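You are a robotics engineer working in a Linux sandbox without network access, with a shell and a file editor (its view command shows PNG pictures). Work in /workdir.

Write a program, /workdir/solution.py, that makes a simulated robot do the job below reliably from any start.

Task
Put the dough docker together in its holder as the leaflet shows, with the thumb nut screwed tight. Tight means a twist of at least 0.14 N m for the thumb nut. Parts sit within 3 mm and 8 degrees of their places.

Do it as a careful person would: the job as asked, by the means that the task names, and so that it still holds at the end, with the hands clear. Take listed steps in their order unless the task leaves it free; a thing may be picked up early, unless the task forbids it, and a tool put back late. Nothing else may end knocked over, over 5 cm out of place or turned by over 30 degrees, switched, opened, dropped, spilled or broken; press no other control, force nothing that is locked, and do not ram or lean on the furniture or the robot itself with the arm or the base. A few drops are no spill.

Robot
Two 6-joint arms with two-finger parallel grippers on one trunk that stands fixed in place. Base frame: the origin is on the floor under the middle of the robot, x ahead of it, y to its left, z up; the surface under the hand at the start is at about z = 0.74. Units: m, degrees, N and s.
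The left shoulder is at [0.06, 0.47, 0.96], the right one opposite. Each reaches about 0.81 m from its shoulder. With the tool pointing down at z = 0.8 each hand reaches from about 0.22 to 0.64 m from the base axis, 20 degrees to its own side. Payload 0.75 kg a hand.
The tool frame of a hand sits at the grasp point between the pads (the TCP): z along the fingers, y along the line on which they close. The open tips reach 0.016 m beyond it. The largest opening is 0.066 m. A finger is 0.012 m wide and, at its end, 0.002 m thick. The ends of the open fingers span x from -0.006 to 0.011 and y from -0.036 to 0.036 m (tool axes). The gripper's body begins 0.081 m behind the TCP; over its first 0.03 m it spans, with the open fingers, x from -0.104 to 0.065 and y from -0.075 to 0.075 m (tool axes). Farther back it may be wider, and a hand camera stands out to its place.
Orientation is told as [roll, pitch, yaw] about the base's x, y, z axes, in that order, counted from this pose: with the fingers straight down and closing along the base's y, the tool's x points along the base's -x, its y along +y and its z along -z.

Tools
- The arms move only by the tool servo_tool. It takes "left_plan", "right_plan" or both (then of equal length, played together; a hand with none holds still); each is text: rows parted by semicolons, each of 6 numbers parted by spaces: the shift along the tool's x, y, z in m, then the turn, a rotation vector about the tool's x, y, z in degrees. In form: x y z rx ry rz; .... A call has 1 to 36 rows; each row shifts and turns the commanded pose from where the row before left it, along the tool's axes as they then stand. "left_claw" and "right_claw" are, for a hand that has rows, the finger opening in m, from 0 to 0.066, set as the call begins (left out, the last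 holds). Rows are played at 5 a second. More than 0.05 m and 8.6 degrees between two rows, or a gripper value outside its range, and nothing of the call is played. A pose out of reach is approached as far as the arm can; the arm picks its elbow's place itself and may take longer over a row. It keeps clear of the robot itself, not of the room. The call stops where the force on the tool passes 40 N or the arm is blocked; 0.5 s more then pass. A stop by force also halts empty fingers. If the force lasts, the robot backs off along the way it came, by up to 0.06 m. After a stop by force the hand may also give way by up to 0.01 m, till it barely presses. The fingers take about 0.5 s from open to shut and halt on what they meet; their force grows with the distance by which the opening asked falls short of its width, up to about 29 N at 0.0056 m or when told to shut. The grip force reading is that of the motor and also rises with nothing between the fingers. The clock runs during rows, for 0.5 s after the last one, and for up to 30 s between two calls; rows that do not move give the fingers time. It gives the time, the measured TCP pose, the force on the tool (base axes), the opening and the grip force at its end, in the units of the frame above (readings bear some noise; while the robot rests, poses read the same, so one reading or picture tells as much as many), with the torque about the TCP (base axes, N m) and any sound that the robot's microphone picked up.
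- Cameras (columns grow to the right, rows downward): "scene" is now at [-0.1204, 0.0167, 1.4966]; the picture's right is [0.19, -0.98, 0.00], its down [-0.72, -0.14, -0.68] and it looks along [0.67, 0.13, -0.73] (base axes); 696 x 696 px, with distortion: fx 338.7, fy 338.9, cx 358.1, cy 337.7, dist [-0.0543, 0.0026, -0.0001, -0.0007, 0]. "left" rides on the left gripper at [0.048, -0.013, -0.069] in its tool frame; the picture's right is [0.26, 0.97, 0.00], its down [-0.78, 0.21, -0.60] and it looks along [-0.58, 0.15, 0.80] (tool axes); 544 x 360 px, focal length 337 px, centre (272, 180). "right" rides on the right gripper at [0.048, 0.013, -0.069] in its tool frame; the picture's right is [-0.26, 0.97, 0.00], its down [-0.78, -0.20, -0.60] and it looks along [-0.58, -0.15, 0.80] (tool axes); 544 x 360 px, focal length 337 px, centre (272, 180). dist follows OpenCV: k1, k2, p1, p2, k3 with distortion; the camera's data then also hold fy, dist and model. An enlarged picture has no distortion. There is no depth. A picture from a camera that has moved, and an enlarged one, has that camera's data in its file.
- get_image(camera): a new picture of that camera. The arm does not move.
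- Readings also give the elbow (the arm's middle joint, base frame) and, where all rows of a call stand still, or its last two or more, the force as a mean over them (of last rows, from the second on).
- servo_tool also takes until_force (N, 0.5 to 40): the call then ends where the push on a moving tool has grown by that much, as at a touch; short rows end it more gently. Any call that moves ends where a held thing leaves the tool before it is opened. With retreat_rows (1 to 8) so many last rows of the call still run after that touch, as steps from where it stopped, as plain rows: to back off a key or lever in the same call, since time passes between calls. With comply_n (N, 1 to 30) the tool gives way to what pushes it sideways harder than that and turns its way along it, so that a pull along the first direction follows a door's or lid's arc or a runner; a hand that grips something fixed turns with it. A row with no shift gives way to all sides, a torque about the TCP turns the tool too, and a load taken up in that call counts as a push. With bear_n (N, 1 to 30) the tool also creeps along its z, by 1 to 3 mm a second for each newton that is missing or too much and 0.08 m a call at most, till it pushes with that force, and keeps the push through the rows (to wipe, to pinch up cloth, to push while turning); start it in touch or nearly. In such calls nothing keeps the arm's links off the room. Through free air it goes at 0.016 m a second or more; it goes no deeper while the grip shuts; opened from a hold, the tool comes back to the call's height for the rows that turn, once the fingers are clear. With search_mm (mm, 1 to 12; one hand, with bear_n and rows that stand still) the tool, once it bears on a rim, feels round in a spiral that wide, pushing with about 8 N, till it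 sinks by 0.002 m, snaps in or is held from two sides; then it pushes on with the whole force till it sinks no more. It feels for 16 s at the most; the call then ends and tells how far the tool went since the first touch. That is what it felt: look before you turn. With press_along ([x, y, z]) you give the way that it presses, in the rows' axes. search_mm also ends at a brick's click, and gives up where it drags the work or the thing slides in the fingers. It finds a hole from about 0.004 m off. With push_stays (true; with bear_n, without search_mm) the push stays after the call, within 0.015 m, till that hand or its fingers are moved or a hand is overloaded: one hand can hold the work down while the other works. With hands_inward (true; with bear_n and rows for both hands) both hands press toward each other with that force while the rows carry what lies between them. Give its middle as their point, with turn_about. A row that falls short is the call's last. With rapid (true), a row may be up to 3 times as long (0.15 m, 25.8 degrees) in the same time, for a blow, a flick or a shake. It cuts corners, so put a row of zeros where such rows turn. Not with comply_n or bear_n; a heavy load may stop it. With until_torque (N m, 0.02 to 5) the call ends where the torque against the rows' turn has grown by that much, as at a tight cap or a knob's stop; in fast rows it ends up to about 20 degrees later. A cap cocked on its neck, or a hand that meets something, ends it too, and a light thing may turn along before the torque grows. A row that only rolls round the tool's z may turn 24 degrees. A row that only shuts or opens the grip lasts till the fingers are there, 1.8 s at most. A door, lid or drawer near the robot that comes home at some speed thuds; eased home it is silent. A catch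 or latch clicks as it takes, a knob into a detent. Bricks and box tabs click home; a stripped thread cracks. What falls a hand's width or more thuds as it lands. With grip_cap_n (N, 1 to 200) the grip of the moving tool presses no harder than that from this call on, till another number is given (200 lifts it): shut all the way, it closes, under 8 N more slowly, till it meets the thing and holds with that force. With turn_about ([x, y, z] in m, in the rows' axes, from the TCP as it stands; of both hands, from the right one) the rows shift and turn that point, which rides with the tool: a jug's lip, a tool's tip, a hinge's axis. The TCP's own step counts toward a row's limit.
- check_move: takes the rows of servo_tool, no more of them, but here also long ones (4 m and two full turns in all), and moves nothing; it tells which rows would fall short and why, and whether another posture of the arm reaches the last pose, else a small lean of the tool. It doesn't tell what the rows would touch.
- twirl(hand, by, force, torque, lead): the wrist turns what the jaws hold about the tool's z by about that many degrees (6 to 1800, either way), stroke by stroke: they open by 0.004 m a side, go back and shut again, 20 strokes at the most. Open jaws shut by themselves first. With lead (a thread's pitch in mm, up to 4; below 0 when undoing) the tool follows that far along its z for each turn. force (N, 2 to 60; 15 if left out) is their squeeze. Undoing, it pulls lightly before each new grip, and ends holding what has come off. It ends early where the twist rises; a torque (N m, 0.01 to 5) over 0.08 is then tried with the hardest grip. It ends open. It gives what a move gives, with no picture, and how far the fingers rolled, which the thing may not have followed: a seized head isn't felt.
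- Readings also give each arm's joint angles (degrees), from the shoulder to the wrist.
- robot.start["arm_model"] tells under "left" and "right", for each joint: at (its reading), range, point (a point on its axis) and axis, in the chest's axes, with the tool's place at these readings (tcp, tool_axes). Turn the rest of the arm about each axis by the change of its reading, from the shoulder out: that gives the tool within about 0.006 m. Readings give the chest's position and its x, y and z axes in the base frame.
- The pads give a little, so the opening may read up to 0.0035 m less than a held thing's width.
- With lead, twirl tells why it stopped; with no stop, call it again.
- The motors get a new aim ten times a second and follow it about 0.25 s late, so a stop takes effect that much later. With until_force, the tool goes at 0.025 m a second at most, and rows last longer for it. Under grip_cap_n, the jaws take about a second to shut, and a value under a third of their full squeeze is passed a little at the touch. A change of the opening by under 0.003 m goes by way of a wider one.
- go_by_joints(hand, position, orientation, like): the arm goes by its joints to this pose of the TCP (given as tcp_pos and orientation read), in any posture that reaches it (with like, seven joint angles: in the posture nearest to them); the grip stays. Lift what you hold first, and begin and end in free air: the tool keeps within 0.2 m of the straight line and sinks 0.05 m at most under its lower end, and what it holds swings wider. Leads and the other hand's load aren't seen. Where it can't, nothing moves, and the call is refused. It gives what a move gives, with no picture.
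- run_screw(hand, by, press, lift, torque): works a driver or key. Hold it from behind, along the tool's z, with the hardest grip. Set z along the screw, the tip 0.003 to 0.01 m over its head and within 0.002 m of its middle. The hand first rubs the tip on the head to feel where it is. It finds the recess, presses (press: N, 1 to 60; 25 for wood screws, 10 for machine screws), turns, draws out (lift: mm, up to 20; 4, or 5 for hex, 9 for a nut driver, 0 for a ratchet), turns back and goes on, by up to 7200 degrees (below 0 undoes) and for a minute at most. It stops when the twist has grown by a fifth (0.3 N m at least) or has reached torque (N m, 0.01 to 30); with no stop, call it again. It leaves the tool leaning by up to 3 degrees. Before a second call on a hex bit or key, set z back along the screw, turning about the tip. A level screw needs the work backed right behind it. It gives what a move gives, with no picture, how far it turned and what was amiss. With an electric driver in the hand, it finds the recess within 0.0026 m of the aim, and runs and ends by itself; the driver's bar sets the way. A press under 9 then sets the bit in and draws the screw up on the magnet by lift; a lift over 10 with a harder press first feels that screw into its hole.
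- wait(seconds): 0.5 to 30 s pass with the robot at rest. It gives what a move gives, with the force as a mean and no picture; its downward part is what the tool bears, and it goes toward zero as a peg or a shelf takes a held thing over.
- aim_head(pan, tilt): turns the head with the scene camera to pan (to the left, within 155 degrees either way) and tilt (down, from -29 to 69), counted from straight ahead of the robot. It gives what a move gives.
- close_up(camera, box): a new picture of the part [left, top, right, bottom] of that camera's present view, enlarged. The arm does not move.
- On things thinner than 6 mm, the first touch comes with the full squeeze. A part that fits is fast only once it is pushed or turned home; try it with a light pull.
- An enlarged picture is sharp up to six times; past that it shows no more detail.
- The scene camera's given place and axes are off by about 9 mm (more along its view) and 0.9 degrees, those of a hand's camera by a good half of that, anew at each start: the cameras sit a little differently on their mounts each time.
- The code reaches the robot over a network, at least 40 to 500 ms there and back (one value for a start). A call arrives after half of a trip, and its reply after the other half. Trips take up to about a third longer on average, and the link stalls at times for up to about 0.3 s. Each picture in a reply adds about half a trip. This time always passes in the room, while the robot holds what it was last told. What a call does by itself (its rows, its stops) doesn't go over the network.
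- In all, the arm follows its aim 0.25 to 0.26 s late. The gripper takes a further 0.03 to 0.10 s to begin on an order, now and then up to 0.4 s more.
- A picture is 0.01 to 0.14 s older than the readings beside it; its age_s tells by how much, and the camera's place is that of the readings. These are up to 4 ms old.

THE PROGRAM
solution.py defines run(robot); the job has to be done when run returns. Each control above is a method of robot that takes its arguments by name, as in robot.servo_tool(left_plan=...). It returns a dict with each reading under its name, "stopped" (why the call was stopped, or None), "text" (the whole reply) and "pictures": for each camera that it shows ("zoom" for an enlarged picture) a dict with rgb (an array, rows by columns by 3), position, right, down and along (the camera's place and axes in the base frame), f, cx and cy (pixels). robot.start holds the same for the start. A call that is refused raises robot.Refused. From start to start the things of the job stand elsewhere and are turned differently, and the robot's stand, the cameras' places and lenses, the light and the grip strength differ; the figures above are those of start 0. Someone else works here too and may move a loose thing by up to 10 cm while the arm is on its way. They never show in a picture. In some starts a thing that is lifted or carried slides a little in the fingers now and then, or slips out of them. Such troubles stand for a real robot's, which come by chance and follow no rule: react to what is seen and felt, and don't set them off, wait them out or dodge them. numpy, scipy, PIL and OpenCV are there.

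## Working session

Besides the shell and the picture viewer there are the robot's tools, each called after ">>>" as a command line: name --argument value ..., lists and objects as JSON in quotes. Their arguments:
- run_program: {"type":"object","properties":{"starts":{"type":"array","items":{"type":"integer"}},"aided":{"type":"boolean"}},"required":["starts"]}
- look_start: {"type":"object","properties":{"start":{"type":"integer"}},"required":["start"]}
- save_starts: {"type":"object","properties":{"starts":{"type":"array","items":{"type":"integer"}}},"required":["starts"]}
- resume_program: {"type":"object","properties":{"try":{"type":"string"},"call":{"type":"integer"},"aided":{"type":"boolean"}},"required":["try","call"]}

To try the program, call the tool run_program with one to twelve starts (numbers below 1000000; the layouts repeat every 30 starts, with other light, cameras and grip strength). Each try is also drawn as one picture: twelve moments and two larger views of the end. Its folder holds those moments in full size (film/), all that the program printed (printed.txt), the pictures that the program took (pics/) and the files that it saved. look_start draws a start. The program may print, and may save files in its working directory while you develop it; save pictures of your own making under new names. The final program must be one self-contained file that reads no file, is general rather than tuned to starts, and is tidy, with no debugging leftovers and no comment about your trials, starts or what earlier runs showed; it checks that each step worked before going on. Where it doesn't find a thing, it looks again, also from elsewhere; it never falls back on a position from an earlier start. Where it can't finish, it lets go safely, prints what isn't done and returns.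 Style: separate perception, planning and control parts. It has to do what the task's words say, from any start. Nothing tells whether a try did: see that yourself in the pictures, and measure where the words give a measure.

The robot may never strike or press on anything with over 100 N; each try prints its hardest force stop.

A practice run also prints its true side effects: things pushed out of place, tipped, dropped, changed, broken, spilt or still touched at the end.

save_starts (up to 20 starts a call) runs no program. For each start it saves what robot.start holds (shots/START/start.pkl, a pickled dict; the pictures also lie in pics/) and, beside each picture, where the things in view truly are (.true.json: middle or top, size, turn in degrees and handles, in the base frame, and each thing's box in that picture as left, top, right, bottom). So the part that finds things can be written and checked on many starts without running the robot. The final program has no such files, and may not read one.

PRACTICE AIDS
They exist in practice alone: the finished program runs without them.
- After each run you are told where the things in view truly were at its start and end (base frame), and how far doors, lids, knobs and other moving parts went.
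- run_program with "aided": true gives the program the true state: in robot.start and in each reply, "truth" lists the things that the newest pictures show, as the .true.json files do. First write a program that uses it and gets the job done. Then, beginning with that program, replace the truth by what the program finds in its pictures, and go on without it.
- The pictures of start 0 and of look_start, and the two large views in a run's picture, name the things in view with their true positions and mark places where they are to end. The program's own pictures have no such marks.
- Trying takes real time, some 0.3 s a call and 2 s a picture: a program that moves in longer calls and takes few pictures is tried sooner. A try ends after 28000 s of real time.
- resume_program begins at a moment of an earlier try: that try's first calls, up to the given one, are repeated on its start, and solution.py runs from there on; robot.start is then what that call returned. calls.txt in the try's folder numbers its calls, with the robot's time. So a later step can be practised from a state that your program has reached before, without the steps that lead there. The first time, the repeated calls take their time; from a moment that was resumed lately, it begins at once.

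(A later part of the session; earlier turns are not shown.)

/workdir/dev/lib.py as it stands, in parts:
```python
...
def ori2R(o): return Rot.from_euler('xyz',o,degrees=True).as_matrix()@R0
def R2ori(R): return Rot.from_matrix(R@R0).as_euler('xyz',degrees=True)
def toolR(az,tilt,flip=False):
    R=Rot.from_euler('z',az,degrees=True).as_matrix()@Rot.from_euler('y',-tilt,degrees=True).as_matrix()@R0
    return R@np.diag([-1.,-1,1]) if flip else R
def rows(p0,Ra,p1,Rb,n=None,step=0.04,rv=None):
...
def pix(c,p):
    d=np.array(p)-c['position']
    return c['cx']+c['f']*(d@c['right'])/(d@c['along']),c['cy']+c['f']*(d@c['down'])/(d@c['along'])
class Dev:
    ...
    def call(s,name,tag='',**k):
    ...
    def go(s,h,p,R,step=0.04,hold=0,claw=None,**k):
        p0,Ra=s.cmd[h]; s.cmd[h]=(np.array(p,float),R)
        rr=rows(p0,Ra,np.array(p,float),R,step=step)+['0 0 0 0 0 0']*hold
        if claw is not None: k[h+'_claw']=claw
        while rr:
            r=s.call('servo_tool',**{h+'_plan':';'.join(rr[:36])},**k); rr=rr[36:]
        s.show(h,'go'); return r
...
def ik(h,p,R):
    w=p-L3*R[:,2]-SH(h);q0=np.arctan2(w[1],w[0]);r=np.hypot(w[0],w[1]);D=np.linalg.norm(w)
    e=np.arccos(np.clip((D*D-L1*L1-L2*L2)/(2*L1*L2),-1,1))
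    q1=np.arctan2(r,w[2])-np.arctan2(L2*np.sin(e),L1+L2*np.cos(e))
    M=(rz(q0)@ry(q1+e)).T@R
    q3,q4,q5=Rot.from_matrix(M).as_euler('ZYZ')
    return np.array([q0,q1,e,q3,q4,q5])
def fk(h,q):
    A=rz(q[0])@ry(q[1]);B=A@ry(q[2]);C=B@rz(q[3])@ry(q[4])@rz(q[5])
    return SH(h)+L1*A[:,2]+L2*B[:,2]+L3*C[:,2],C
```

View /tmp/a.png

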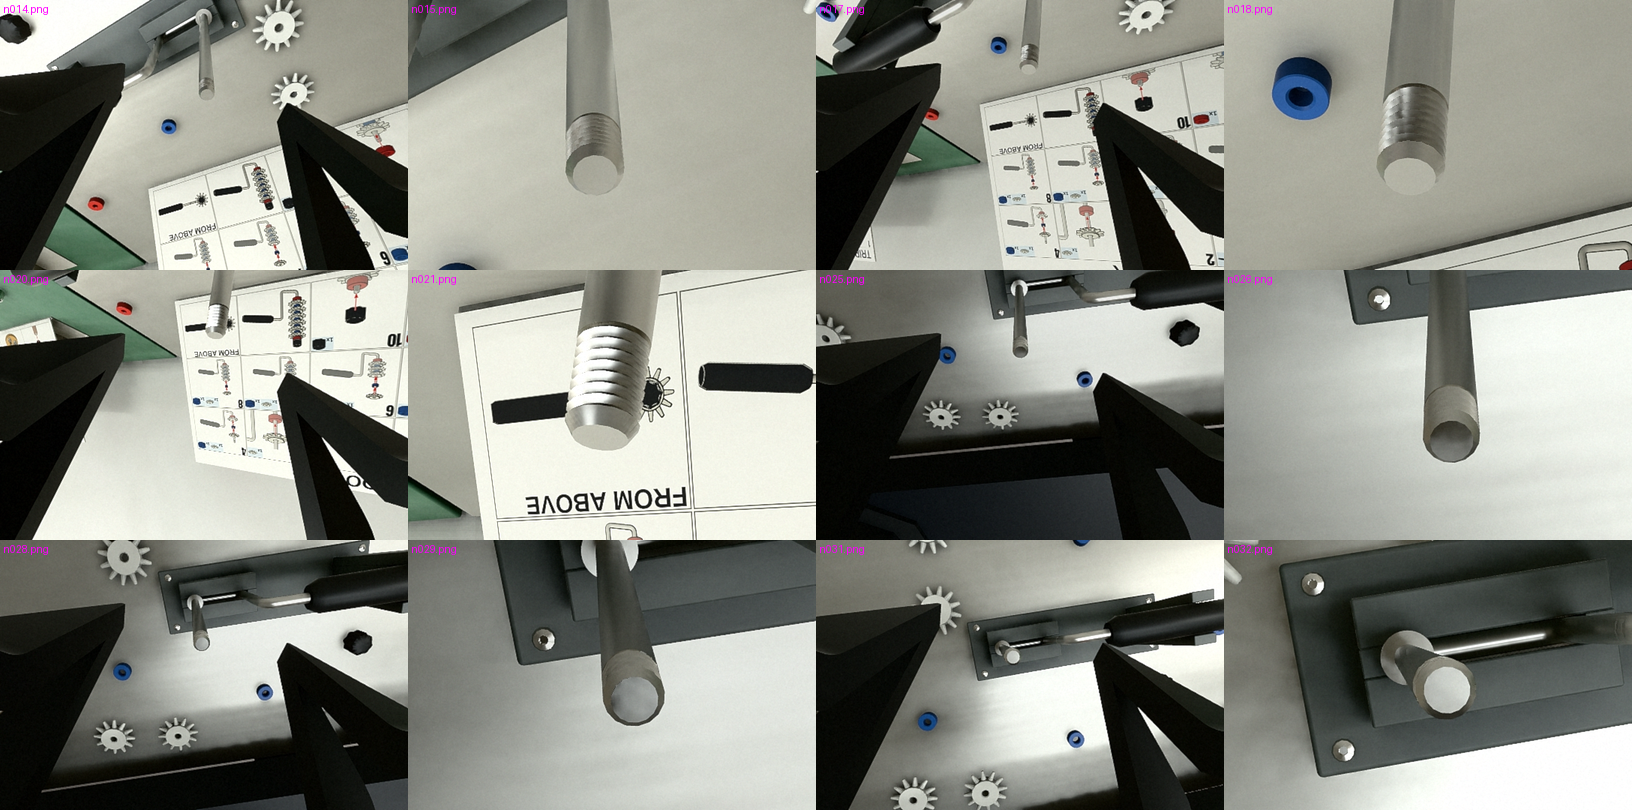

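```bash
cd /workdir; cat > dev/meas.py <<'E'
import sys; sys.path.insert(0,'dev')
from lib import *
import json
from scipy.optimize import least_squares
run='runs/006_start0'
L={e['n']:e for e in pickle.load(open(run+'/log.pkl','rb'))}
T=json.load(open('shots/0/pics/000_scene.true.json'))['things']
# centroids of the coloured tops in the overview
c=L[5]['reply']['cams']['zoom'];im=cv2.imread(run+'/n005.png').astype(np.float32)
O=[]
for n in range(6,12):
    c=L[n]['reply']['cams']['zoom'];im=cv2.imread(run+'/n%03d.png'%n).astype(np.float32)
    for t in T:
        if t['name'] not in('end bush','wheel spacer'): continue
        u,v=pix(c,t['centre'])
        if not(70<u<626 and 70<v<626): continue
        f=(im[...,2]-im[...,1]) if t['name']=='end bush' else im[...,0]-im[...,2]
        m=np.zeros(f.shape,np.uint8);cv2.circle(m,(int(u),int(v)),100,1,-1);m=((f>15)&(m>0)).astype(np.uint8)
        cs=max(cv2.findContours(m,cv2.RETR_EXTERNAL,cv2.CHAIN_APPROX_NONE)[0],key=len);M=cv2.moments(cv2.convexHull(cs))
        O.append((c,t['centre'],np.array([M['m10']/M['m00']+.5,M['m01']/M['m00']+.5])))
def adj(c,x):
    c=dict(c);R=Rot.from_rotvec(x[3:]).as_matrix();c['position']=c['position']+x[:3]
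    for k in('right','down','along'):c[k]=R@c[k]
    return c
s=least_squares(lambda x:np.r_[np.concatenate([np.array(pix(adj(c,x),P))-u for c,P,u in O]),x/([.006]*3+[.01]*3)],np.zeros(6),loss='soft_l1')
print(len(O),s.x,np.round(s.fun[:-6],1))
c=adj(L[6]['reply']['cams']['zoom'],s.x);im=cv2.imread(run+'/n006.png');im=(255*(im/255.)**.7).astype(np.uint8)
im=cv2.resize(im,None,fx=2,fy=2,interpolation=cv2.INTER_CUBIC)
A=np.array([.4,.174,.74])
def line(a,b,col=(0,0,255)):
    cv2.line(im,tuple(int(v*2*8) for v in pix(c,A+a)),tuple(int(v*2*8) for v in pix(c,A+b)),col,1,cv2.LINE_AA,3)
def box(x,y0,y1,z0,z1):
    C=[(-x,y0),(x,y0),(x,y1),(-x,y1)]
    for i in range(4):
        line([*C[i],z1],[*C[i-1],z1]);line([*C[i],z0],[*C[i],z1])
def circ(p,r,col=(0,255,0)):
    a=np.linspace(0,2*np.pi,41);Q=np.array(p)+r*np.c_[np.cos(a),np.sin(a),0*a]
    for i in range(40):line(Q[i],Q[i+1],col)
box(.036,-.198,.026,0,.010);box(.018,-.068,.009,.01,.026);box(.021,-.178,-.158,.01,.102)
circ([0,0,.193],.0028);circ([0,0,.04],.008)
line([0,-.056,.1],[0,-.204,.1],(255,0,0));line([0,-.056,.1],[0,-.056,.016],(255,0,0))
cv2.imwrite('/tmp/a.png',im[150:1200])
pickle.dump(s.x,open('dev/scenecal0.pkl','wb'))
E
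python3 dev/meas.py
```

```text
9 [ 0.0081 -0.     -0.0059 -0.0008  0.0009  0.0076] [-0.9  4.9 -0.3  0.4  0.2 -0.9 -0.1 -0.7 -0.6  0.1  0.4 -0.   0.3 -0.2  0.4 -0.7  0.4  0.8]
```

View /tmp/a.png

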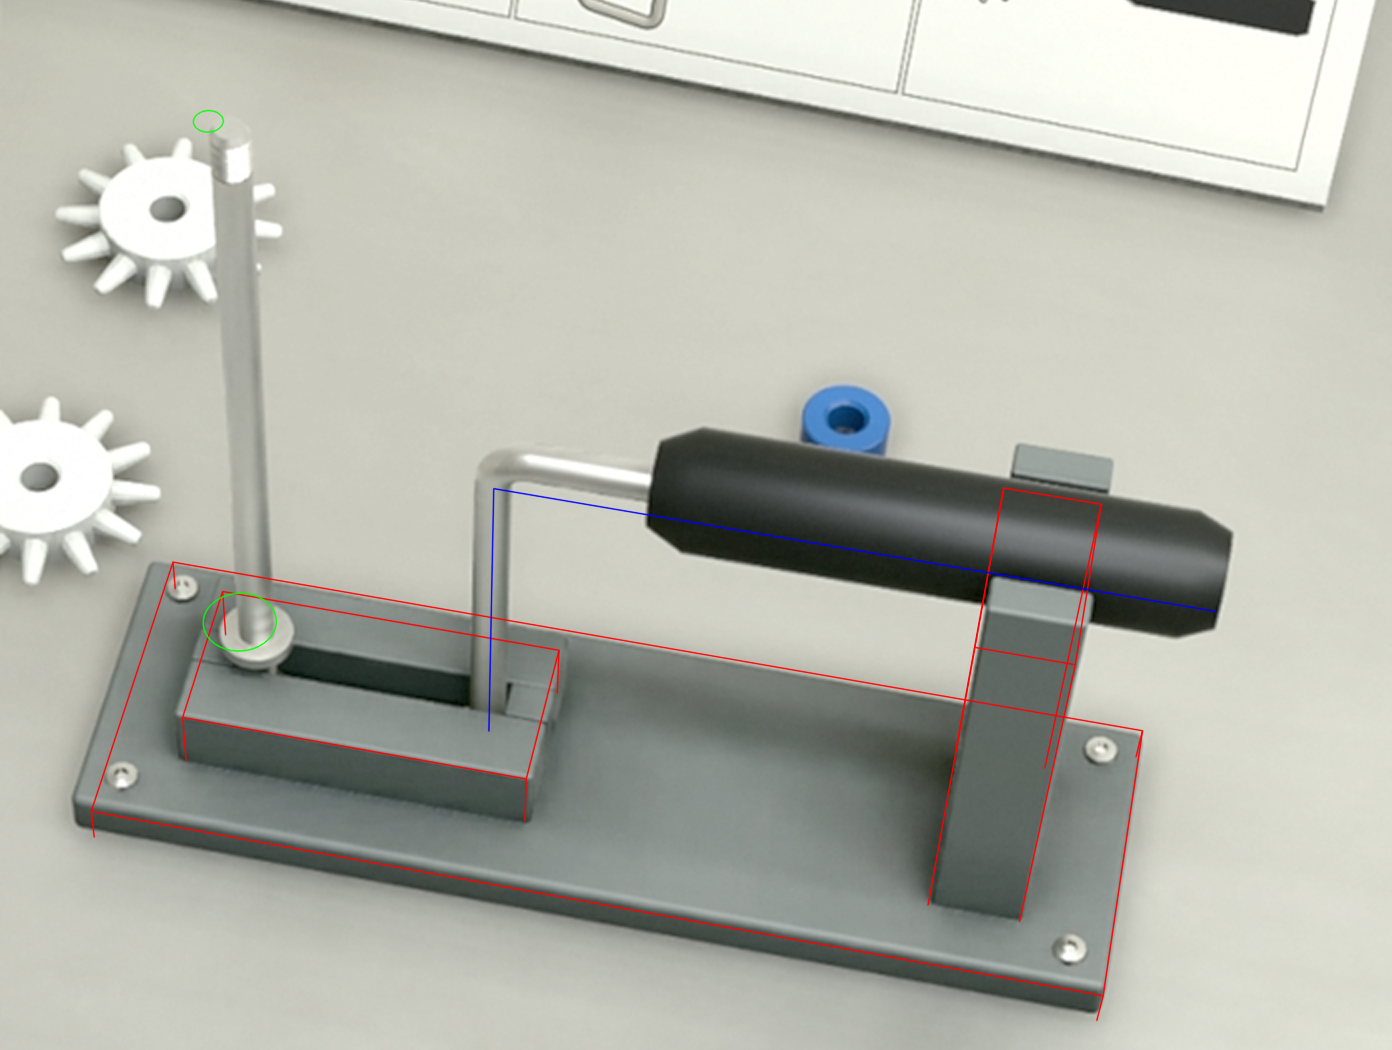

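```bash
cd /workdir; cat >> dev/meas.py <<'E'
def bp(u,z=None,x=None):
    d=c['along']+c['right']*(u[0]/2-c['cx'])/c['f']+c['down']*((u[1]+150)/2-c['cy'])/c['f']
    t=(z+.74-c['position'][2])/d[2] if z is not None else (.4+x-c['position'][0])/d[0]
    return np.round((c['position']+t*d-[.4,.17,.74])*1000,1)
for nm,U,k in [('plate top',[(150,562),(75,803),(1102,990),(1143,733)],dict(z=.008)),('plate foot',[(76,823),(1099,1012)],dict(z=0)),('screws',[(181,587),(121,775),(1100,749),(1069,947)],dict(z=.009)),
 ('block foot',[(179,757),(527,822)],dict(z=.008)),('block',[(177,716),(530,778),(570,637),(222,577)],dict(z=.027)),('post foot',[(930,903),(1022,919)],dict(z=.008)),('post',[(985,609),(1088,625),(1017,444),(1113,458)],dict(z=.112)),
 ('axis',[(232,130),(233,172),(257,632),(494,466),(650,488),(1226,580),(488,705)],dict(x=0)),('handle sil',[(705,428),(682,552),(1200,512),(1180,637)],dict(x=0)),('collar',[(219,634),(294,634)],dict(z=.038))]:
    print(nm,[bp(u,**k).tolist() for u in U])
E
python3 dev/meas.py
```

```text
9 [ 0.0081 -0.     -0.0059 -0.0008  0.0009  0.0076] [-0.9  4.9 -0.3  0.4  0.2 -0.9 -0.1 -0.7 -0.6  0.1  0.4 -0.   0.3 -0.2  0.4 -0.7  0.4  0.8]
plate top [[36.3, 35.5, 8.0], [-33.3, 34.4, 8.0], [-33.3, -193.8, 8.0], [36.9, -194.5, 8.0]]
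plate foot [[-33.2, 34.8, 0.0], [-33.7, -194.3, 0.0]]
screws [[30.0, 26.4, 9.0], [-24.4, 26.2, 9.0], [29.6, -185.5, 9.0], [-24.5, -185.5, 9.0]]
block foot [[-16.2, 15.1, 8.0], [-16.8, -64.4, 8.0]]
block [[-18.6, 13.9, 27.0], [-18.3, -65.0, 27.0], [21.3, -65.9, 27.0], [21.2, 13.7, 27.0]]
post foot [[-19.0, -154.5, 8.0], [-18.8, -174.6, 8.0]]
post [[-19.0, -154.8, 112.0], [-18.6, -175.0, 112.0], [24.5, -155.2, 112.0], [25.0, -174.7, 112.0]]
axis [[0.0, -0.7, 191.6], [0.0, -0.4, 180.4], [0.0, 0.0, 37.4], [0.0, -52.1, 107.1], [0.0, -84.3, 108.5], [0.0, -200.4, 110.1], [0.0, -51.8, 25.6]]
handle sil [[0.0, -94.4, 129.6], [0.0, -91.9, 89.9], [0.0, -192.3, 129.2], [0.0, -194.4, 89.9]]
collar [[-2.8, 7.9, 38.0], [0.8, -8.1, 38.0]]
```

```bash
cd /workdir
cat > dev/e5.py <<'E'
def run(robot):
    d=Dev(robot)
    def goq(h,q,n=1,hold=0,tag=''):
        p0,Ra=d.cmd[h];p,R=fk(h,q);d.cmd[h]=(p,R)
        d.call('servo_tool',tag,**{h+'_plan':';'.join(rows(p0,Ra,p,R,n=n)+['0 0 0 0 0 0']*hold)})
    d.go('right',[.3,-.45,1.05],toolR(0,0))
    for P,R in [([.45,.12,1.0],toolR(-40,25)),([.35,.33,.84],toolR(-25,25)),([.66,.42,.86],toolR(-5,25))]:
        d.go('left',[P[0],P[1],1.0],R);d.go('left',P,R)
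        d.call('go_by_joints',hand='left',position=P,orientation=list(R2ori(R)))
        q=ik('left',np.array(P),R);A=np.radians([.1,.3,.2,.2,.2,.2])
        goq('left',q-A*8,3);goq('left',q+A*8,3,tag='r')
        for k in list(range(7,-9,-1))+list(range(-7,9)): goq('left',q+A*k,tag='r')
        goq('left',q-A*8,3,tag='r');goq('left',q-A*8,3,tag='r');goq('left',q+A*8,1,tag='r');goq('left',q+A*8,3,tag='r')
        d.go('left',[P[0],P[1],1.0],R)
E
cat dev/lib.py dev/e5.py > solution.py
cat > dev/plot.py <<'E'
import numpy as np,cv2
def panel(series,w=260,h=220,title='',lim=None):
    im=np.full((h,w,3),255,np.uint8);A=np.vstack([np.c_[x,y] for x,y in series]);lo=A.min(0);hi=A.max(0)
    if lim is not None: lo,hi=np.array(lim[0]),np.array(lim[1])
    f=lambda x,y:(int(25+(x-lo[0])/(hi[0]-lo[0]+1e-9)*(w-35)),int(h-20-(y-lo[1])/(hi[1]-lo[1]+1e-9)*(h-40)))
    cv2.line(im,f(lo[0],0),f(hi[0],0),(200,200,200));cv2.line(im,f(0,lo[1]),f(0,hi[1]),(200,200,200))
    for (x,y),c in zip(series,[(255,0,0),(0,0,255),(0,150,0),(0,0,0),(200,0,200),(0,150,200)]):
        P=[f(*p) for p in zip(x,y)]
        for a,b in zip(P,P[1:]):cv2.line(im,a,b,c,1,cv2.LINE_AA)
        for a in P:cv2.circle(im,a,2,c,-1)
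    cv2.putText(im,'%s x %.1f..%.1f y %.2f..%.2f'%(title,lo[0],hi[0],lo[1],hi[1]),(2,12),0,.38,(0,0,0));return im
E
cat > dev/an5.py <<'E'
import sys; sys.path.insert(0,'dev')
from lib import *; from plot import panel
S=[[[] for j in range(6)] for k in range(3)]
for run in sys.argv[1:]:
    L=[e for e in pickle.load(open(run+'/log.pkl','rb')) if e['tag']=='r']
    Q=np.degrees([ik('left',np.array(e['state']['left_tcp_pos']),ori2R(e['state']['left_orientation'])) for e in L]).reshape(3,-1,6)
    C=np.degrees([ik('left',*e['cmd']['left']) for e in L]).reshape(3,-1,6)
    for k in range(3):
        for j in range(6): S[k][j].append((C[k,:33,j]-C[k,8,j],Q[k,:33,j]-C[k,8,j]))
        print(np.round((C-Q)[k,[16,32,33,34,35,36]],2).tolist())
cv2.imwrite('/tmp/a.png',np.vstack([np.hstack([panel(S[k][j],title='q%d'%j) for j in range(6)]) for k in range(3)]))
E
```

```text
(no output)
```

>>> run_program --starts '[1,3]'

```text
start 1: the program crashed; ended at 50 s after 41 calls; force stops 0; side effects: none; picture: runs/007_start1/film.png
truly, at the start (base frame, m): end bush middle [0.551, -0.244, 0.745], turned -143.0 degrees; pin wheel middle [0.351, 0.14, 0.746], turned -67.0 degrees; pin wheel middle [0.284, 0.034, 0.746], turned -35.0 degrees; wheel spacer middle [0.408, -0.153, 0.745], turned -53.0 degrees; pin wheel middle [0.481, -0.018, 0.746], turned -66.0 degrees; wheel spacer middle [0.333, -0.044, 0.745], turned -121.0 degrees; pin wheel middle [0.3, 0.369, 0.746], turned 79.0 degrees; wheel spacer middle [0.352, -0.179, 0.745], turned 52.0 degrees; pin wheel middle [0.529, 0.167, 0.746], turned 31.0 degrees; wheel spacer middle [0.266, -0.254, 0.745], turned -139.0 degrees; pin wheel middle [0.41, 0.293, 0.746], turned 24.0 degrees; end bush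 middle [0.552, -0.092, 0.745], turned 134.0 degrees; thumb nut middle [0.336, -0.124, 0.75], turned -132.0 degrees; docker frame middle [0.4, -0.026, 0.842], turned -90.0 degrees; flower batter mould middle [0.375, -0.39, 0.759], turned -110.0 degrees; heart batter mould middle [0.287, -0.48, 0.759], turned -82.0 degrees
truly, at the end (base frame, m): end bush middle [0.551, -0.244, 0.745], turned -143.0 degrees; pin wheel middle [0.351, 0.14, 0.746], turned -67.0 degrees; pin wheel middle [0.284, 0.034, 0.746], turned -35.0 degrees; wheel spacer middle [0.408, -0.153, 0.745], turned -53.0 degrees; pin wheel middle [0.481, -0.018, 0.746], turned -66.0 degrees; wheel spacer middle [0.333, -0.044, 0.745], turned -121.0 degrees; pin wheel middle [0.3, 0.369, 0.746], turned 79.0 degrees; wheel spacer middle [0.352, -0.179, 0.745], turned 52.0 degrees; pin wheel middle [0.529, 0.167, 0.746], turned 31.0 degrees; wheel spacer middle [0.266, -0.254, 0.745], turned -139.0 degrees; pin wheel middle [0.41, 0.293, 0.746], turned 24.0 degrees; end bush middle [0.552, -0.092, 0.745], turned 134.0 degrees; thumb nut middle [0.336, -0.124, 0.75], turned -132.0 degrees; docker frame middle [0.4, -0.026, 0.842], turned -90.0 degrees; heart batter mould middle [0.287, -0.48, 0.759], turned -82.0 degrees; flower batter mould middle [0.375, -0.39, 0.759], turned -110.0 degrees
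Traceback (most recent call last):
  File "solution.py", line 82, in run
    goq('left',q-A*8,3,tag='r');goq('left',q-A*8,3,tag='r');goq('left',q+A*8,1,tag='r');goq('left',q+A*8,3,tag='r')
                                                            ~~~^^^^^^^^^^^^^^^^^^^^^^^^
  File "solution.py", line 74, in goq
    d.call('servo_tool',tag,**{h+'_plan':';'.join(rows(p0,Ra,p,R,n=n)+['0 0 0 0 0 0']*hold)})
    ~~~~~~^^^^^^^^^^^^^^^^^^^^^^^^^^^^^^^^^^^^^^^^^^^^^^^^^^^^^^^^^^^^^^^^^^^^^^^^^^^^^^^^^^^
  File "solution.py", line 28, in call
    r=getattr(s.robot,name)(**k); s.n+=1
Refused: row 1 steps farther than a row can; nothing moved

start 3: the program crashed; ended at 41 s after 41 calls; force stops 0; side effects: none; picture: runs/007_start3/film.png
truly, at the start (base frame, m): end bush middle [0.6, -0.263, 0.745], turned 105.0 degrees; pin wheel middle [0.498, 0.107, 0.746], turned -84.0 degrees; wheel spacer middle [0.257, 0.223, 0.745], turned 140.0 degrees; pin wheel middle [0.433, 0.269, 0.746], turned -144.0 degrees; wheel spacer middle [0.384, 0.003, 0.745], turned -177.0 degrees; pin wheel middle [0.292, 0.011, 0.746], turned -166.0 degrees; wheel spacer middle [0.546, -0.187, 0.745], turned 114.0 degrees; pin wheel middle [0.398, 0.174, 0.746], turned -104.0 degrees; wheel spacer middle [0.252, -0.195, 0.745], turned 84.0 degrees; pin wheel middle [0.531, -0.037, 0.746], turned 149.0 degrees; wheel spacer middle [0.548, -0.245, 0.745], turned -114.0 degrees; pin wheel middle [0.532, 0.278, 0.746], turned 97.0 degrees; end bush middle [0.393, -0.168, 0.745], turned 95.0 degrees; thumb nut middle [0.4, -0.105, 0.75], turned 91.0 degrees; docker frame middle [0.45, -0.076, 0.842], turned -90.0 degrees; flower batter mould middle [0.425, -0.44, 0.759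], turned -110.0 degrees
truly, at the end (base frame, m): end bush middle [0.6, -0.263, 0.745], turned 105.0 degrees; pin wheel middle [0.498, 0.107, 0.746], turned -84.0 degrees; wheel spacer middle [0.257, 0.223, 0.745], turned 140.0 degrees; pin wheel middle [0.433, 0.269, 0.746], turned -144.0 degrees; wheel spacer middle [0.384, 0.003, 0.745], turned -177.0 degrees; pin wheel middle [0.292, 0.011, 0.746], turned -166.0 degrees; pin wheel middle [0.398, 0.174, 0.746], turned -104.0 degrees; wheel spacer middle [0.252, -0.195, 0.745], turned 84.0 degrees; pin wheel middle [0.531, -0.037, 0.746], turned 149.0 degrees; wheel spacer middle [0.548, -0.245, 0.745], turned -114.0 degrees; pin wheel middle [0.532, 0.278, 0.746], turned 97.0 degrees; end bush middle [0.393, -0.168, 0.745], turned 95.0 degrees; thumb nut middle [0.4, -0.105, 0.75], turned 91.0 degrees; docker frame middle [0.45, -0.076, 0.842], turned -90.0 degrees; heart batter mould middle [0.337, -0.53, 0.759], turned -82.0 degrees; flower batter mould middle [0.425, -0.44, 0.759], turned -110.0 degrees
Traceback (most recent call last):
  File "solution.py", line 82, in run
    goq('left',q-A*8,3,tag='r');goq('left',q-A*8,3,tag='r');goq('left',q+A*8,1,tag='r');goq('left',q+A*8,3,tag='r')
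                                                            ~~~^^^^^^^^^^^^^^^^^^^^^^^^
  File "solution.py", line 74, in goq
    d.call('servo_tool',tag,**{h+'_plan':';'.join(rows(p0,Ra,p,R,n=n)+['0 0 0 0 0 0']*hold)})
    ~~~~~~^^^^^^^^^^^^^^^^^^^^^^^^^^^^^^^^^^^^^^^^^^^^^^^^^^^^^^^^^^^^^^^^^^^^^^^^^^^^^^^^^^^
  File "solution.py", line 28, in call
    r=getattr(s.robot,name)(**k); s.n+=1
Refused: row 1 steps farther than a row can; nothing moved
```

```bash
cd /workdir; python3 dev/an5.py $(ls -d runs/* | tail -2)
```

```text
Traceback (most recent call last):
  File "/workdir/dev/an5.py", line 6, in <module>
    Q=np.degrees([ik('left',np.array(e['state']['left_tcp_pos']),ori2R(e['state']['left_orientation'])) for e in L]).reshape(3,-1,6)
ValueError: cannot reshape array of size 210 into shape (3,newaxis,6)
```

View /tmp/a.png

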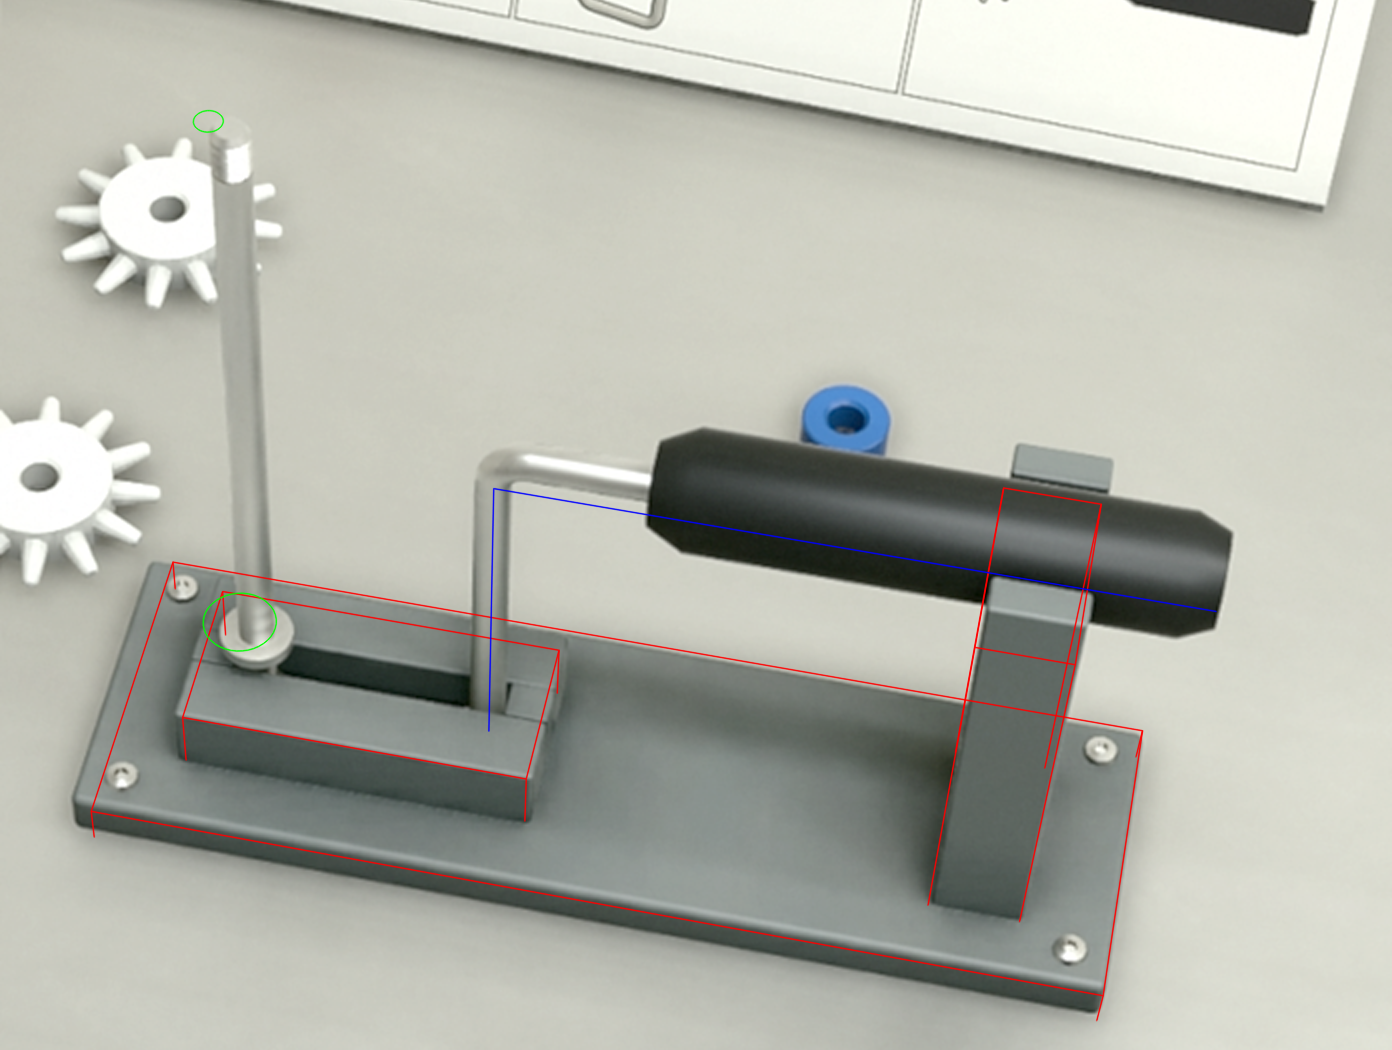

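```bash
cd /workdir; sed -i "s/goq('left',q+A\*8,1,tag='r')/goq('left',q+A*8,2,tag='r')/" dev/e5.py; cat dev/lib.py dev/e5.py > solution.py
```

```text
(no output)
```

>>> run_program --starts '[1,3]'

```text
start 1: the program ran to its end; ended at 163 s after 127 calls; force stops 0; side effects: none; picture: runs/008_start1/film.png
truly, at the start (base frame, m): end bush middle [0.551, -0.244, 0.745], turned -143.0 degrees; pin wheel middle [0.351, 0.14, 0.746], turned -67.0 degrees; pin wheel middle [0.284, 0.034, 0.746], turned -35.0 degrees; wheel spacer middle [0.408, -0.153, 0.745], turned -53.0 degrees; pin wheel middle [0.481, -0.018, 0.746], turned -66.0 degrees; wheel spacer middle [0.333, -0.044, 0.745], turned -121.0 degrees; pin wheel middle [0.3, 0.369, 0.746], turned 79.0 degrees; wheel spacer middle [0.352, -0.179, 0.745], turned 52.0 degrees; pin wheel middle [0.529, 0.167, 0.746], turned 31.0 degrees; wheel spacer middle [0.266, -0.254, 0.745], turned -139.0 degrees; pin wheel middle [0.41, 0.293, 0.746], turned 24.0 degrees; end bush middle [0.552, -0.092, 0.745], turned 134.0 degrees; thumb nut middle [0.336, -0.124, 0.75], turned -132.0 degrees; docker frame middle [0.4, -0.026, 0.842], turned -90.0 degrees; flower batter mould middle [0.375, -0.39, 0.759], turned -110.0 degrees; heart batter mould middle [0.287, -0.48, 0.759], turned -82.0 degrees
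truly, at the end (base frame, m): end bush middle [0.551, -0.244, 0.745], turned -143.0 degrees; pin wheel middle [0.351, 0.14, 0.746], turned -67.0 degrees; pin wheel middle [0.284, 0.034, 0.746], turned -35.0 degrees; wheel spacer middle [0.408, -0.153, 0.745], turned -53.0 degrees; pin wheel middle [0.481, -0.018, 0.746], turned -66.0 degrees; wheel spacer middle [0.333, -0.044, 0.745], turned -121.0 degrees; pin wheel middle [0.3, 0.369, 0.746], turned 79.0 degrees; wheel spacer middle [0.352, -0.179, 0.745], turned 52.0 degrees; pin wheel middle [0.529, 0.167, 0.746], turned 31.0 degrees; wheel spacer middle [0.266, -0.254, 0.745], turned -139.0 degrees; pin wheel middle [0.41, 0.293, 0.746], turned 24.0 degrees; end bush middle [0.552, -0.092, 0.745], turned 134.0 degrees; thumb nut middle [0.336, -0.124, 0.75], turned -132.0 degrees; pizza box right lid wing middle [0.547, 0.553, 0.741], turned to 0.0 degrees (shut 90.0, open 0.0); heart batter mould middle [0.287, -0.48, 0.759], turned -82.0 degrees; flower batter mould middle [0.375, -0.39, 0.759], turned -110.0 degrees
truly, parts that move: pizza box right side turns from 90 (shut) to 0 (open) degrees: 0 at the start, 0 to 0 on the way, 0 at the end; pizza box right lid wing turns from 90 (shut) to 0 (open) degrees: 0 at the start, 0 to 0 on the way, 0 at the end; pizza box lid flap turns from 90 (shut) to 0 (open) degrees: 0 at the start, 0 to 0 on the way, 0 at the end; pizza box right back ear turns from 90 (shut) to 0 (open) degrees: 0 at the start, 0 to 0 on the way, 0 at the end

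start 3: the program ran to its end; ended at 133 s after 127 calls; force stops 0; side effects: none; picture: runs/008_start3/film.png
truly, at the start (base frame, m): end bush middle [0.6, -0.263, 0.745], turned 105.0 degrees; pin wheel middle [0.498, 0.107, 0.746], turned -84.0 degrees; wheel spacer middle [0.257, 0.223, 0.745], turned 140.0 degrees; pin wheel middle [0.433, 0.269, 0.746], turned -144.0 degrees; wheel spacer middle [0.384, 0.003, 0.745], turned -177.0 degrees; pin wheel middle [0.292, 0.011, 0.746], turned -166.0 degrees; wheel spacer middle [0.546, -0.187, 0.745], turned 114.0 degrees; pin wheel middle [0.398, 0.174, 0.746], turned -104.0 degrees; wheel spacer middle [0.252, -0.195, 0.745], turned 84.0 degrees; pin wheel middle [0.531, -0.037, 0.746], turned 149.0 degrees; wheel spacer middle [0.548, -0.245, 0.745], turned -114.0 degrees; pin wheel middle [0.532, 0.278, 0.746], turned 97.0 degrees; end bush middle [0.393, -0.168, 0.745], turned 95.0 degrees; thumb nut middle [0.4, -0.105, 0.75], turned 91.0 degrees; docker frame middle [0.45, -0.076, 0.842], turned -90.0 degrees; flower batter mould middle [0.425, -0.44, 0.759], turned -110.0 degrees
truly, at the end (base frame, m): end bush middle [0.6, -0.263, 0.745], turned 105.0 degrees; pin wheel middle [0.498, 0.107, 0.746], turned -84.0 degrees; wheel spacer middle [0.257, 0.223, 0.745], turned 140.0 degrees; pin wheel middle [0.433, 0.269, 0.746], turned -144.0 degrees; wheel spacer middle [0.384, 0.003, 0.745], turned -177.0 degrees; pin wheel middle [0.292, 0.011, 0.746], turned -166.0 degrees; pin wheel middle [0.398, 0.174, 0.746], turned -104.0 degrees; wheel spacer middle [0.252, -0.195, 0.745], turned 84.0 degrees; pin wheel middle [0.531, -0.037, 0.746], turned 149.0 degrees;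 wheel spacer middle [0.548, -0.245, 0.745], turned -114.0 degrees; pin wheel middle [0.532, 0.278, 0.746], turned 97.0 degrees; end bush middle [0.393, -0.168, 0.745], turned 95.0 degrees; thumb nut middle [0.4, -0.105, 0.75], turned 91.0 degrees; pizza box right lid wing middle [0.597, 0.503, 0.741], turned to 0.0 degrees (shut 90.0, open 0.0); herb dip middle [0.48, 0.405, 0.755], turned -90.0 degrees; pizza box right back ear middle [0.502, 0.494, 0.741], turned to 0.0 degrees (shut 90.0, open 0.0)
truly, parts that move: pizza box right front ear turns from 90 (shut) to 0 (open) degrees: 0 at the start, 0 to 0 on the way, 0 at the end; pizza box right lid wing turns from 90 (shut) to 0 (open) degrees: 0 at the start, 0 to 0 on the way, 0 at the end; pizza box right back ear turns from 90 (shut) to 0 (open) degrees: 0 at the start, 0 to 0 on the way, 0 at the end
```

```bash
cd /workdir; rm /tmp/a.png; python3 dev/an5.py $(ls -d runs/* | tail -2)
```

```text
[[-0.26, -2.53, -0.35, -0.14, -0.62, -0.65], [0.12, -0.15, -0.31, 0.22, 0.16, 0.06], [-0.18, -1.74, -1.25, -0.12, -0.39, -0.32], [-0.12, -1.67, -1.21, -0.05, -0.29, -0.32], [0.35, 0.47, -0.79, 0.28, 0.51, 0.45], [0.34, 0.36, -0.97, 0.17, 0.4, 0.5]]
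[[-0.05, -1.54, -0.71, -0.75, 0.03, 0.76], [0.2, -0.36, 0.43, -0.15, -0.04, 0.12], [-0.06, -2.04, -0.51, 0.83, -0.16, -0.87], [0.03, -2.0, -0.31, 0.78, -0.09, -0.66], [0.74, -0.11, 0.23, -0.13, 0.39, 0.9], [0.72, -0.32, 0.06, -0.3, 0.37, 0.86]]
[[-0.19, -2.87, -0.59, -0.01, -0.57, 0.09], [0.11, -0.35, -0.16, -0.03, 0.18, 0.21], [-0.32, -2.84, -0.52, 0.06, -0.48, -0.26], [-0.32, -2.69, -0.58, 0.19, -0.18, -0.37], [0.01, -0.4, 0.07, 0.21, 0.19, 0.13], [0.01, -0.43, -0.11, 0.11, 0.2, 0.1]]
[[-0.15, -2.53, -0.53, -0.1, -0.62, -0.12], [0.2, -0.12, 0.0, -0.12, 0.01, 0.23], [-0.16, -2.6, -0.57, 0.02, -0.6, -0.55], [-0.03, -2.5, -0.38, -0.1, -0.67, 0.25], [0.12, -0.23, 0.96, 0.28, -0.43, 0.21], [0.17, -0.26, 0.83, 0.06, -0.47, 0.27]]
[[-0.19, -1.78, -0.73, -0.22, -0.12, 0.13], [0.23, 0.09, 0.4, 0.13, -0.08, 0.54], [-0.03, -1.66, -0.56, -0.54, -0.61, 0.42], [-0.04, -1.69, -0.39, -0.32, -0.55, 0.27], [0.64, -0.31, 0.59, -1.05, 0.04, 1.32], [0.49, -0.29, 0.48, -0.26, -0.06, 0.59]]
[[-0.26, -2.99, -0.68, -0.08, -0.59, -0.54], [0.22, -0.2, -0.03, 0.07, 0.09, 0.24], [-0.31, -3.2, -0.69, 0.21, -0.26, -0.53], [-0.23, -3.15, -0.58, 0.14, -0.22, -0.41], [0.11, -0.58, 0.39, 0.19, 0.34, 0.25], [0.09, -0.62, 0.24, 0.09, 0.34, 0.2]]
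```

View /tmp/a.png

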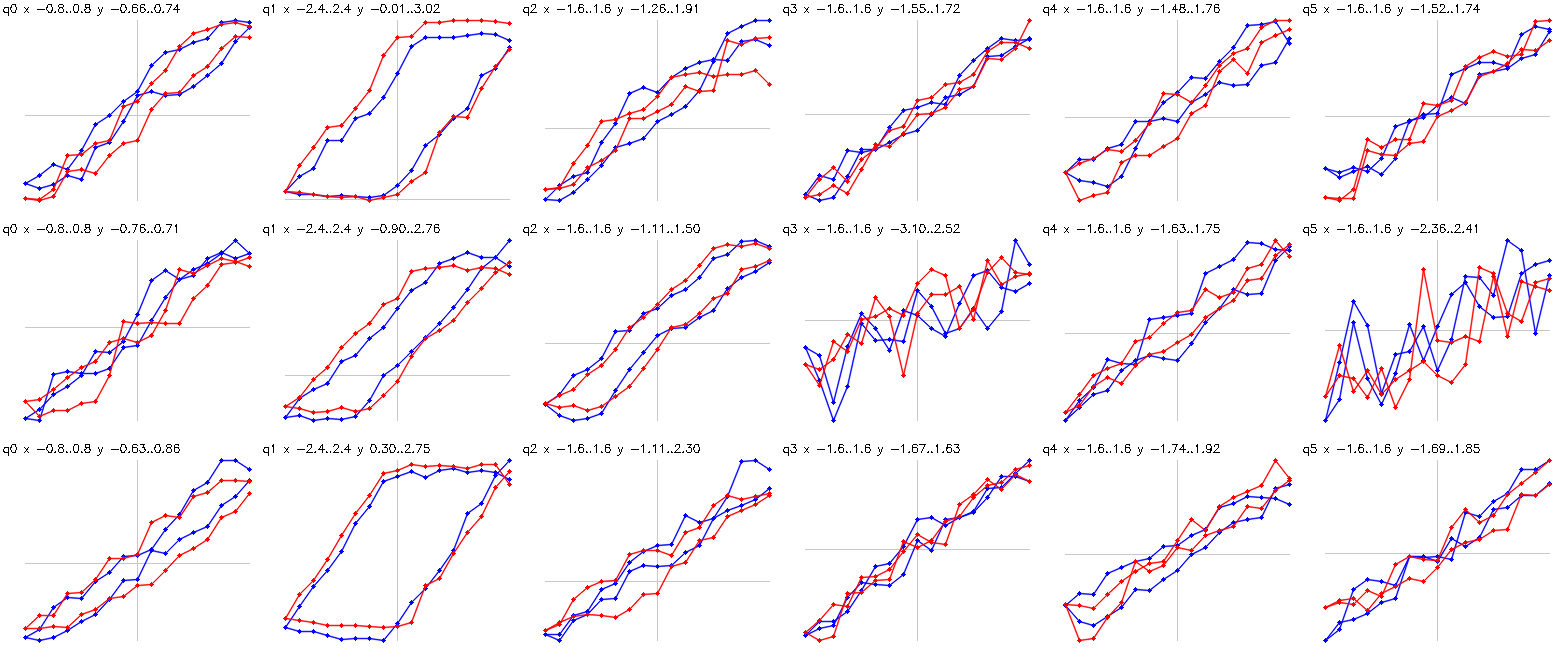

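```bash
cd /workdir; python3 - <<'E'
import sys; sys.path.insert(0,'dev')
from lib import *
L=[e for e in pickle.load(open('runs/004_start0/log.pkl','rb')) if e['tag'] in('hyst','pose')]
D=[]
for e in L:
    c=e['reply']['cams']['left'];s=e['state'];R=ori2R(s['left_orientation'])
    D.append(R.T@(c['position']-s['left_tcp_pos'])*1000)
print(np.mean(D,0),np.std(D,0))
L=[e for e in pickle.load(open('runs/008_start3/log.pkl','rb')) if e['tag']=='r'][:33]
for e in L:
    s=e['state'];ja=np.array(s['left_joint angles'])[[0,1,3,4,5,6]]*[-1,1,1,-1,1,-1]+[0,11.3,-11.3,0,0,0]
    qc=np.degrees(ik('left',*e['cmd']['left']));p,R=fk('left',np.radians(ja))
    print(np.round(qc-ja,2),np.round((p-s['left_tcp_pos'])*1000,1),np.round((e['cmd']['left'][0]-s['left_tcp_pos'])*1000,1),s['left_force'])
E
```

```text
[ 47.2818 -13.124  -69.3998] [0.2934 0.4535 0.1599]
[ 0.13 -0.72  1.01  0.36 -0.27 -0.22] [ 0.3 -0.4 -0.4] [-1.   3.7  0.1] [0.6, -0.5, 1.2]
[ 0.03 -1.02  0.51  0.16 -0.47 -0.42] [-0.2 -0.7 -0.4] [-0.4  0.4  6.2] [-1.3, 0.1, 0.5]
[-0.07 -1.32  0.31 -0.14 -0.47 -0.02] [-0.  -0.3 -0.5] [-0.8 -1.1  9.9] [0.8, -0.6, 0.5]
[-0.17 -1.62  0.11 -0.14 -0.17 -0.22] [ 0.4 -0.4 -0.5] [-1.1 -1.7 13.7] [1.6, -1.3, 0.4]
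[-0.27 -1.92 -0.09  0.06 -0.37 -0.42] [ 0.3  0.2 -0.7] [-0.4 -2.3 17.7] [0.5, 0.0, -0.8]
[-0.27 -2.22 -0.29 -0.04 -0.47 -0.52] [ 0.3  0.3 -0.8] [ 0.2 -3.1 21.8] [0.1, -0.9, -1.2]
[-0.17 -2.52 -0.39 -0.14 -0.27 -0.52] [ 0.4 -0.1 -0.4] [ 0.4 -2.8 25.3] [2.0, 0.1, -0.5]
[-0.17 -2.62 -0.49 -0.04 -0.17 -0.12] [ 0.5 -0.4 -0.4] [ 0.6 -2.7 26.9] [-0.4, 0.2, -1.5]
[-0.17 -2.82 -0.39 -0.24 -0.47 -0.22] [ 0.8 -0.   0.2] [ 0.7 -3.  29.1] [-1.3, 0.3, -3.0]
[-0.17 -2.82 -0.39 -0.04 -0.67 -0.42] [ 0.5 -0.2  0. ] [ 1.1 -3.  29.3] [0.0, 0.3, -2.5]
[ 0.03 -2.62 -0.49 -0.14 -0.37 -0.02] [ 0.3 -0.5 -0.7] [ 1.3 -1.7 27.1] [1.6, -2.2, -0.6]
[-0.07 -2.52 -0.59 -0.04 -0.17 -0.22] [ 0.6 -0.4  0.3] [ 1.  -1.8 27.7] [1.3, -2.8, -0.5]
[-0.17 -2.62 -0.79  0.06 -0.27 -0.42] [ 0.7  0.2 -0.9] [ 1.3 -2.2 28.9] [0.8, -0.4, -0.9]
[-0.17 -2.82 -0.59  0.26 -0.47 -0.62] [ 0.1 -0.4 -0.3] [ 0.6 -2.  30.4] [0.1, 0.5, -2.7]
[ 0.03 -2.82 -0.49 -0.34 -0.47  0.18] [ 0.2 -0.5 -0.7] [ 0.3 -1.5 29.5] [-0.4, -0.8, -2.6]
[-0.07 -2.82 -0.19 -0.14 -0.57 -0.02] [ 0.6 -0.5 -0.3] [-0.4 -1.1 28.1] [2.1, -1.6, -1.1]
[-0.17 -2.62 -0.39 -0.04 -0.57 -0.22] [ 0.6 -0.5  0.2] [-0.3 -2.  28.1] [1.6, -0.2, -2.1]
[-0.07 -2.32 -0.29  0.16  0.03 -0.02] [ 0.1 -0.1 -0.7] [-1.1  0.7 22.8] [4.0, -4.0, 0.8]
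[ 0.03 -2.02 -0.09  0.16  0.13  0.18] [ 0.2 -0.4 -0.5] [-0.9  1.6 18.6] [5.2, -3.0, 1.6]
[-0.07 -1.72 -0.19  0.46  0.23 -0.42] [ 0.2 -0.1 -0.9] [-0.5  1.5 15.9] [3.1, -3.7, 0.4]
[ 0.03 -1.32 -0.09  0.26  0.03 -0.22] [ 0.3 -0.6  0.1] [ 0.4  0.8 12.8] [0.4, -2.4, -0.3]
[ 0.13 -1.02 -0.19 -0.04  0.13 -0.02] [ 0.3 -0.  -0.5] [ 0.7  1.1 10. ] [1.4, -1.6, 0.8]
[ 0.13 -0.72 -0.39  0.16  0.13  0.08] [ 0.2 -0.2 -0.2] [1.7 0.6 8.8] [1.8, -1.6, 1.6]
[ 0.13 -0.42 -0.19  0.16  0.23  0.18] [ 0.3 -0.4  0.3] [1.2 1.  5.1] [1.4, -0.5, 1.1]
[ 0.23 -0.22 -0.19  0.06  0.33 -0.02] [-0.  -0.6 -0.7] [1.2 1.4 2.1] [1.2, -1.1, 1.1]
[ 0.03 -0.12 -0.19  0.16  0.13 -0.02] [ 0.4  0.1 -0.8] [1.1 0.5 1.4] [-0.3, 0.1, 2.0]
[ 0.03 -0.02 -0.19  0.36  0.13  0.08] [ 0.3 -0.5 -0.7] [1.4 0.2 0.5] [1.0, -1.4, 1.2]
[ 0.13 -0.32  0.01  0.16 -0.27 -0.22] [ 0.1 -0.2 -0.5] [1.6 0.5 2.7] [-1.3, 0.7, 1.1]
[ 0.03 -0.32  0.21  0.36 -0.27 -0.12] [ 0.5  0.1 -0.6] [1.2 1.2 1.3] [-0.3, 0.6, 2.0]
[ 0.13 -0.02 -0.39 -0.04  0.03  0.08] [ 0.1 -0.1 -0.6] [ 2.  -0.4  2.1] [0.2, -0.8, 1.2]
[ 0.13 -0.22 -0.19  0.16 -0.17  0.08] [ 0.  -0.5 -0.7] [ 2.1 -0.2  2.6] [-1.6, 1.5, 0.0]
[ 0.13 -0.32  0.01  0.16 -0.17  0.18] [ 0.3 -0.6 -0.4] [1.7 0.3 2.6] [-0.3, 1.1, 0.1]
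[ 0.13 -0.22  0.11 -0.04  0.03  0.08] [ 0.6 -0.1 -0.2] [0.9 1.1 1. ] [1.0, -0.5, 1.7]
```

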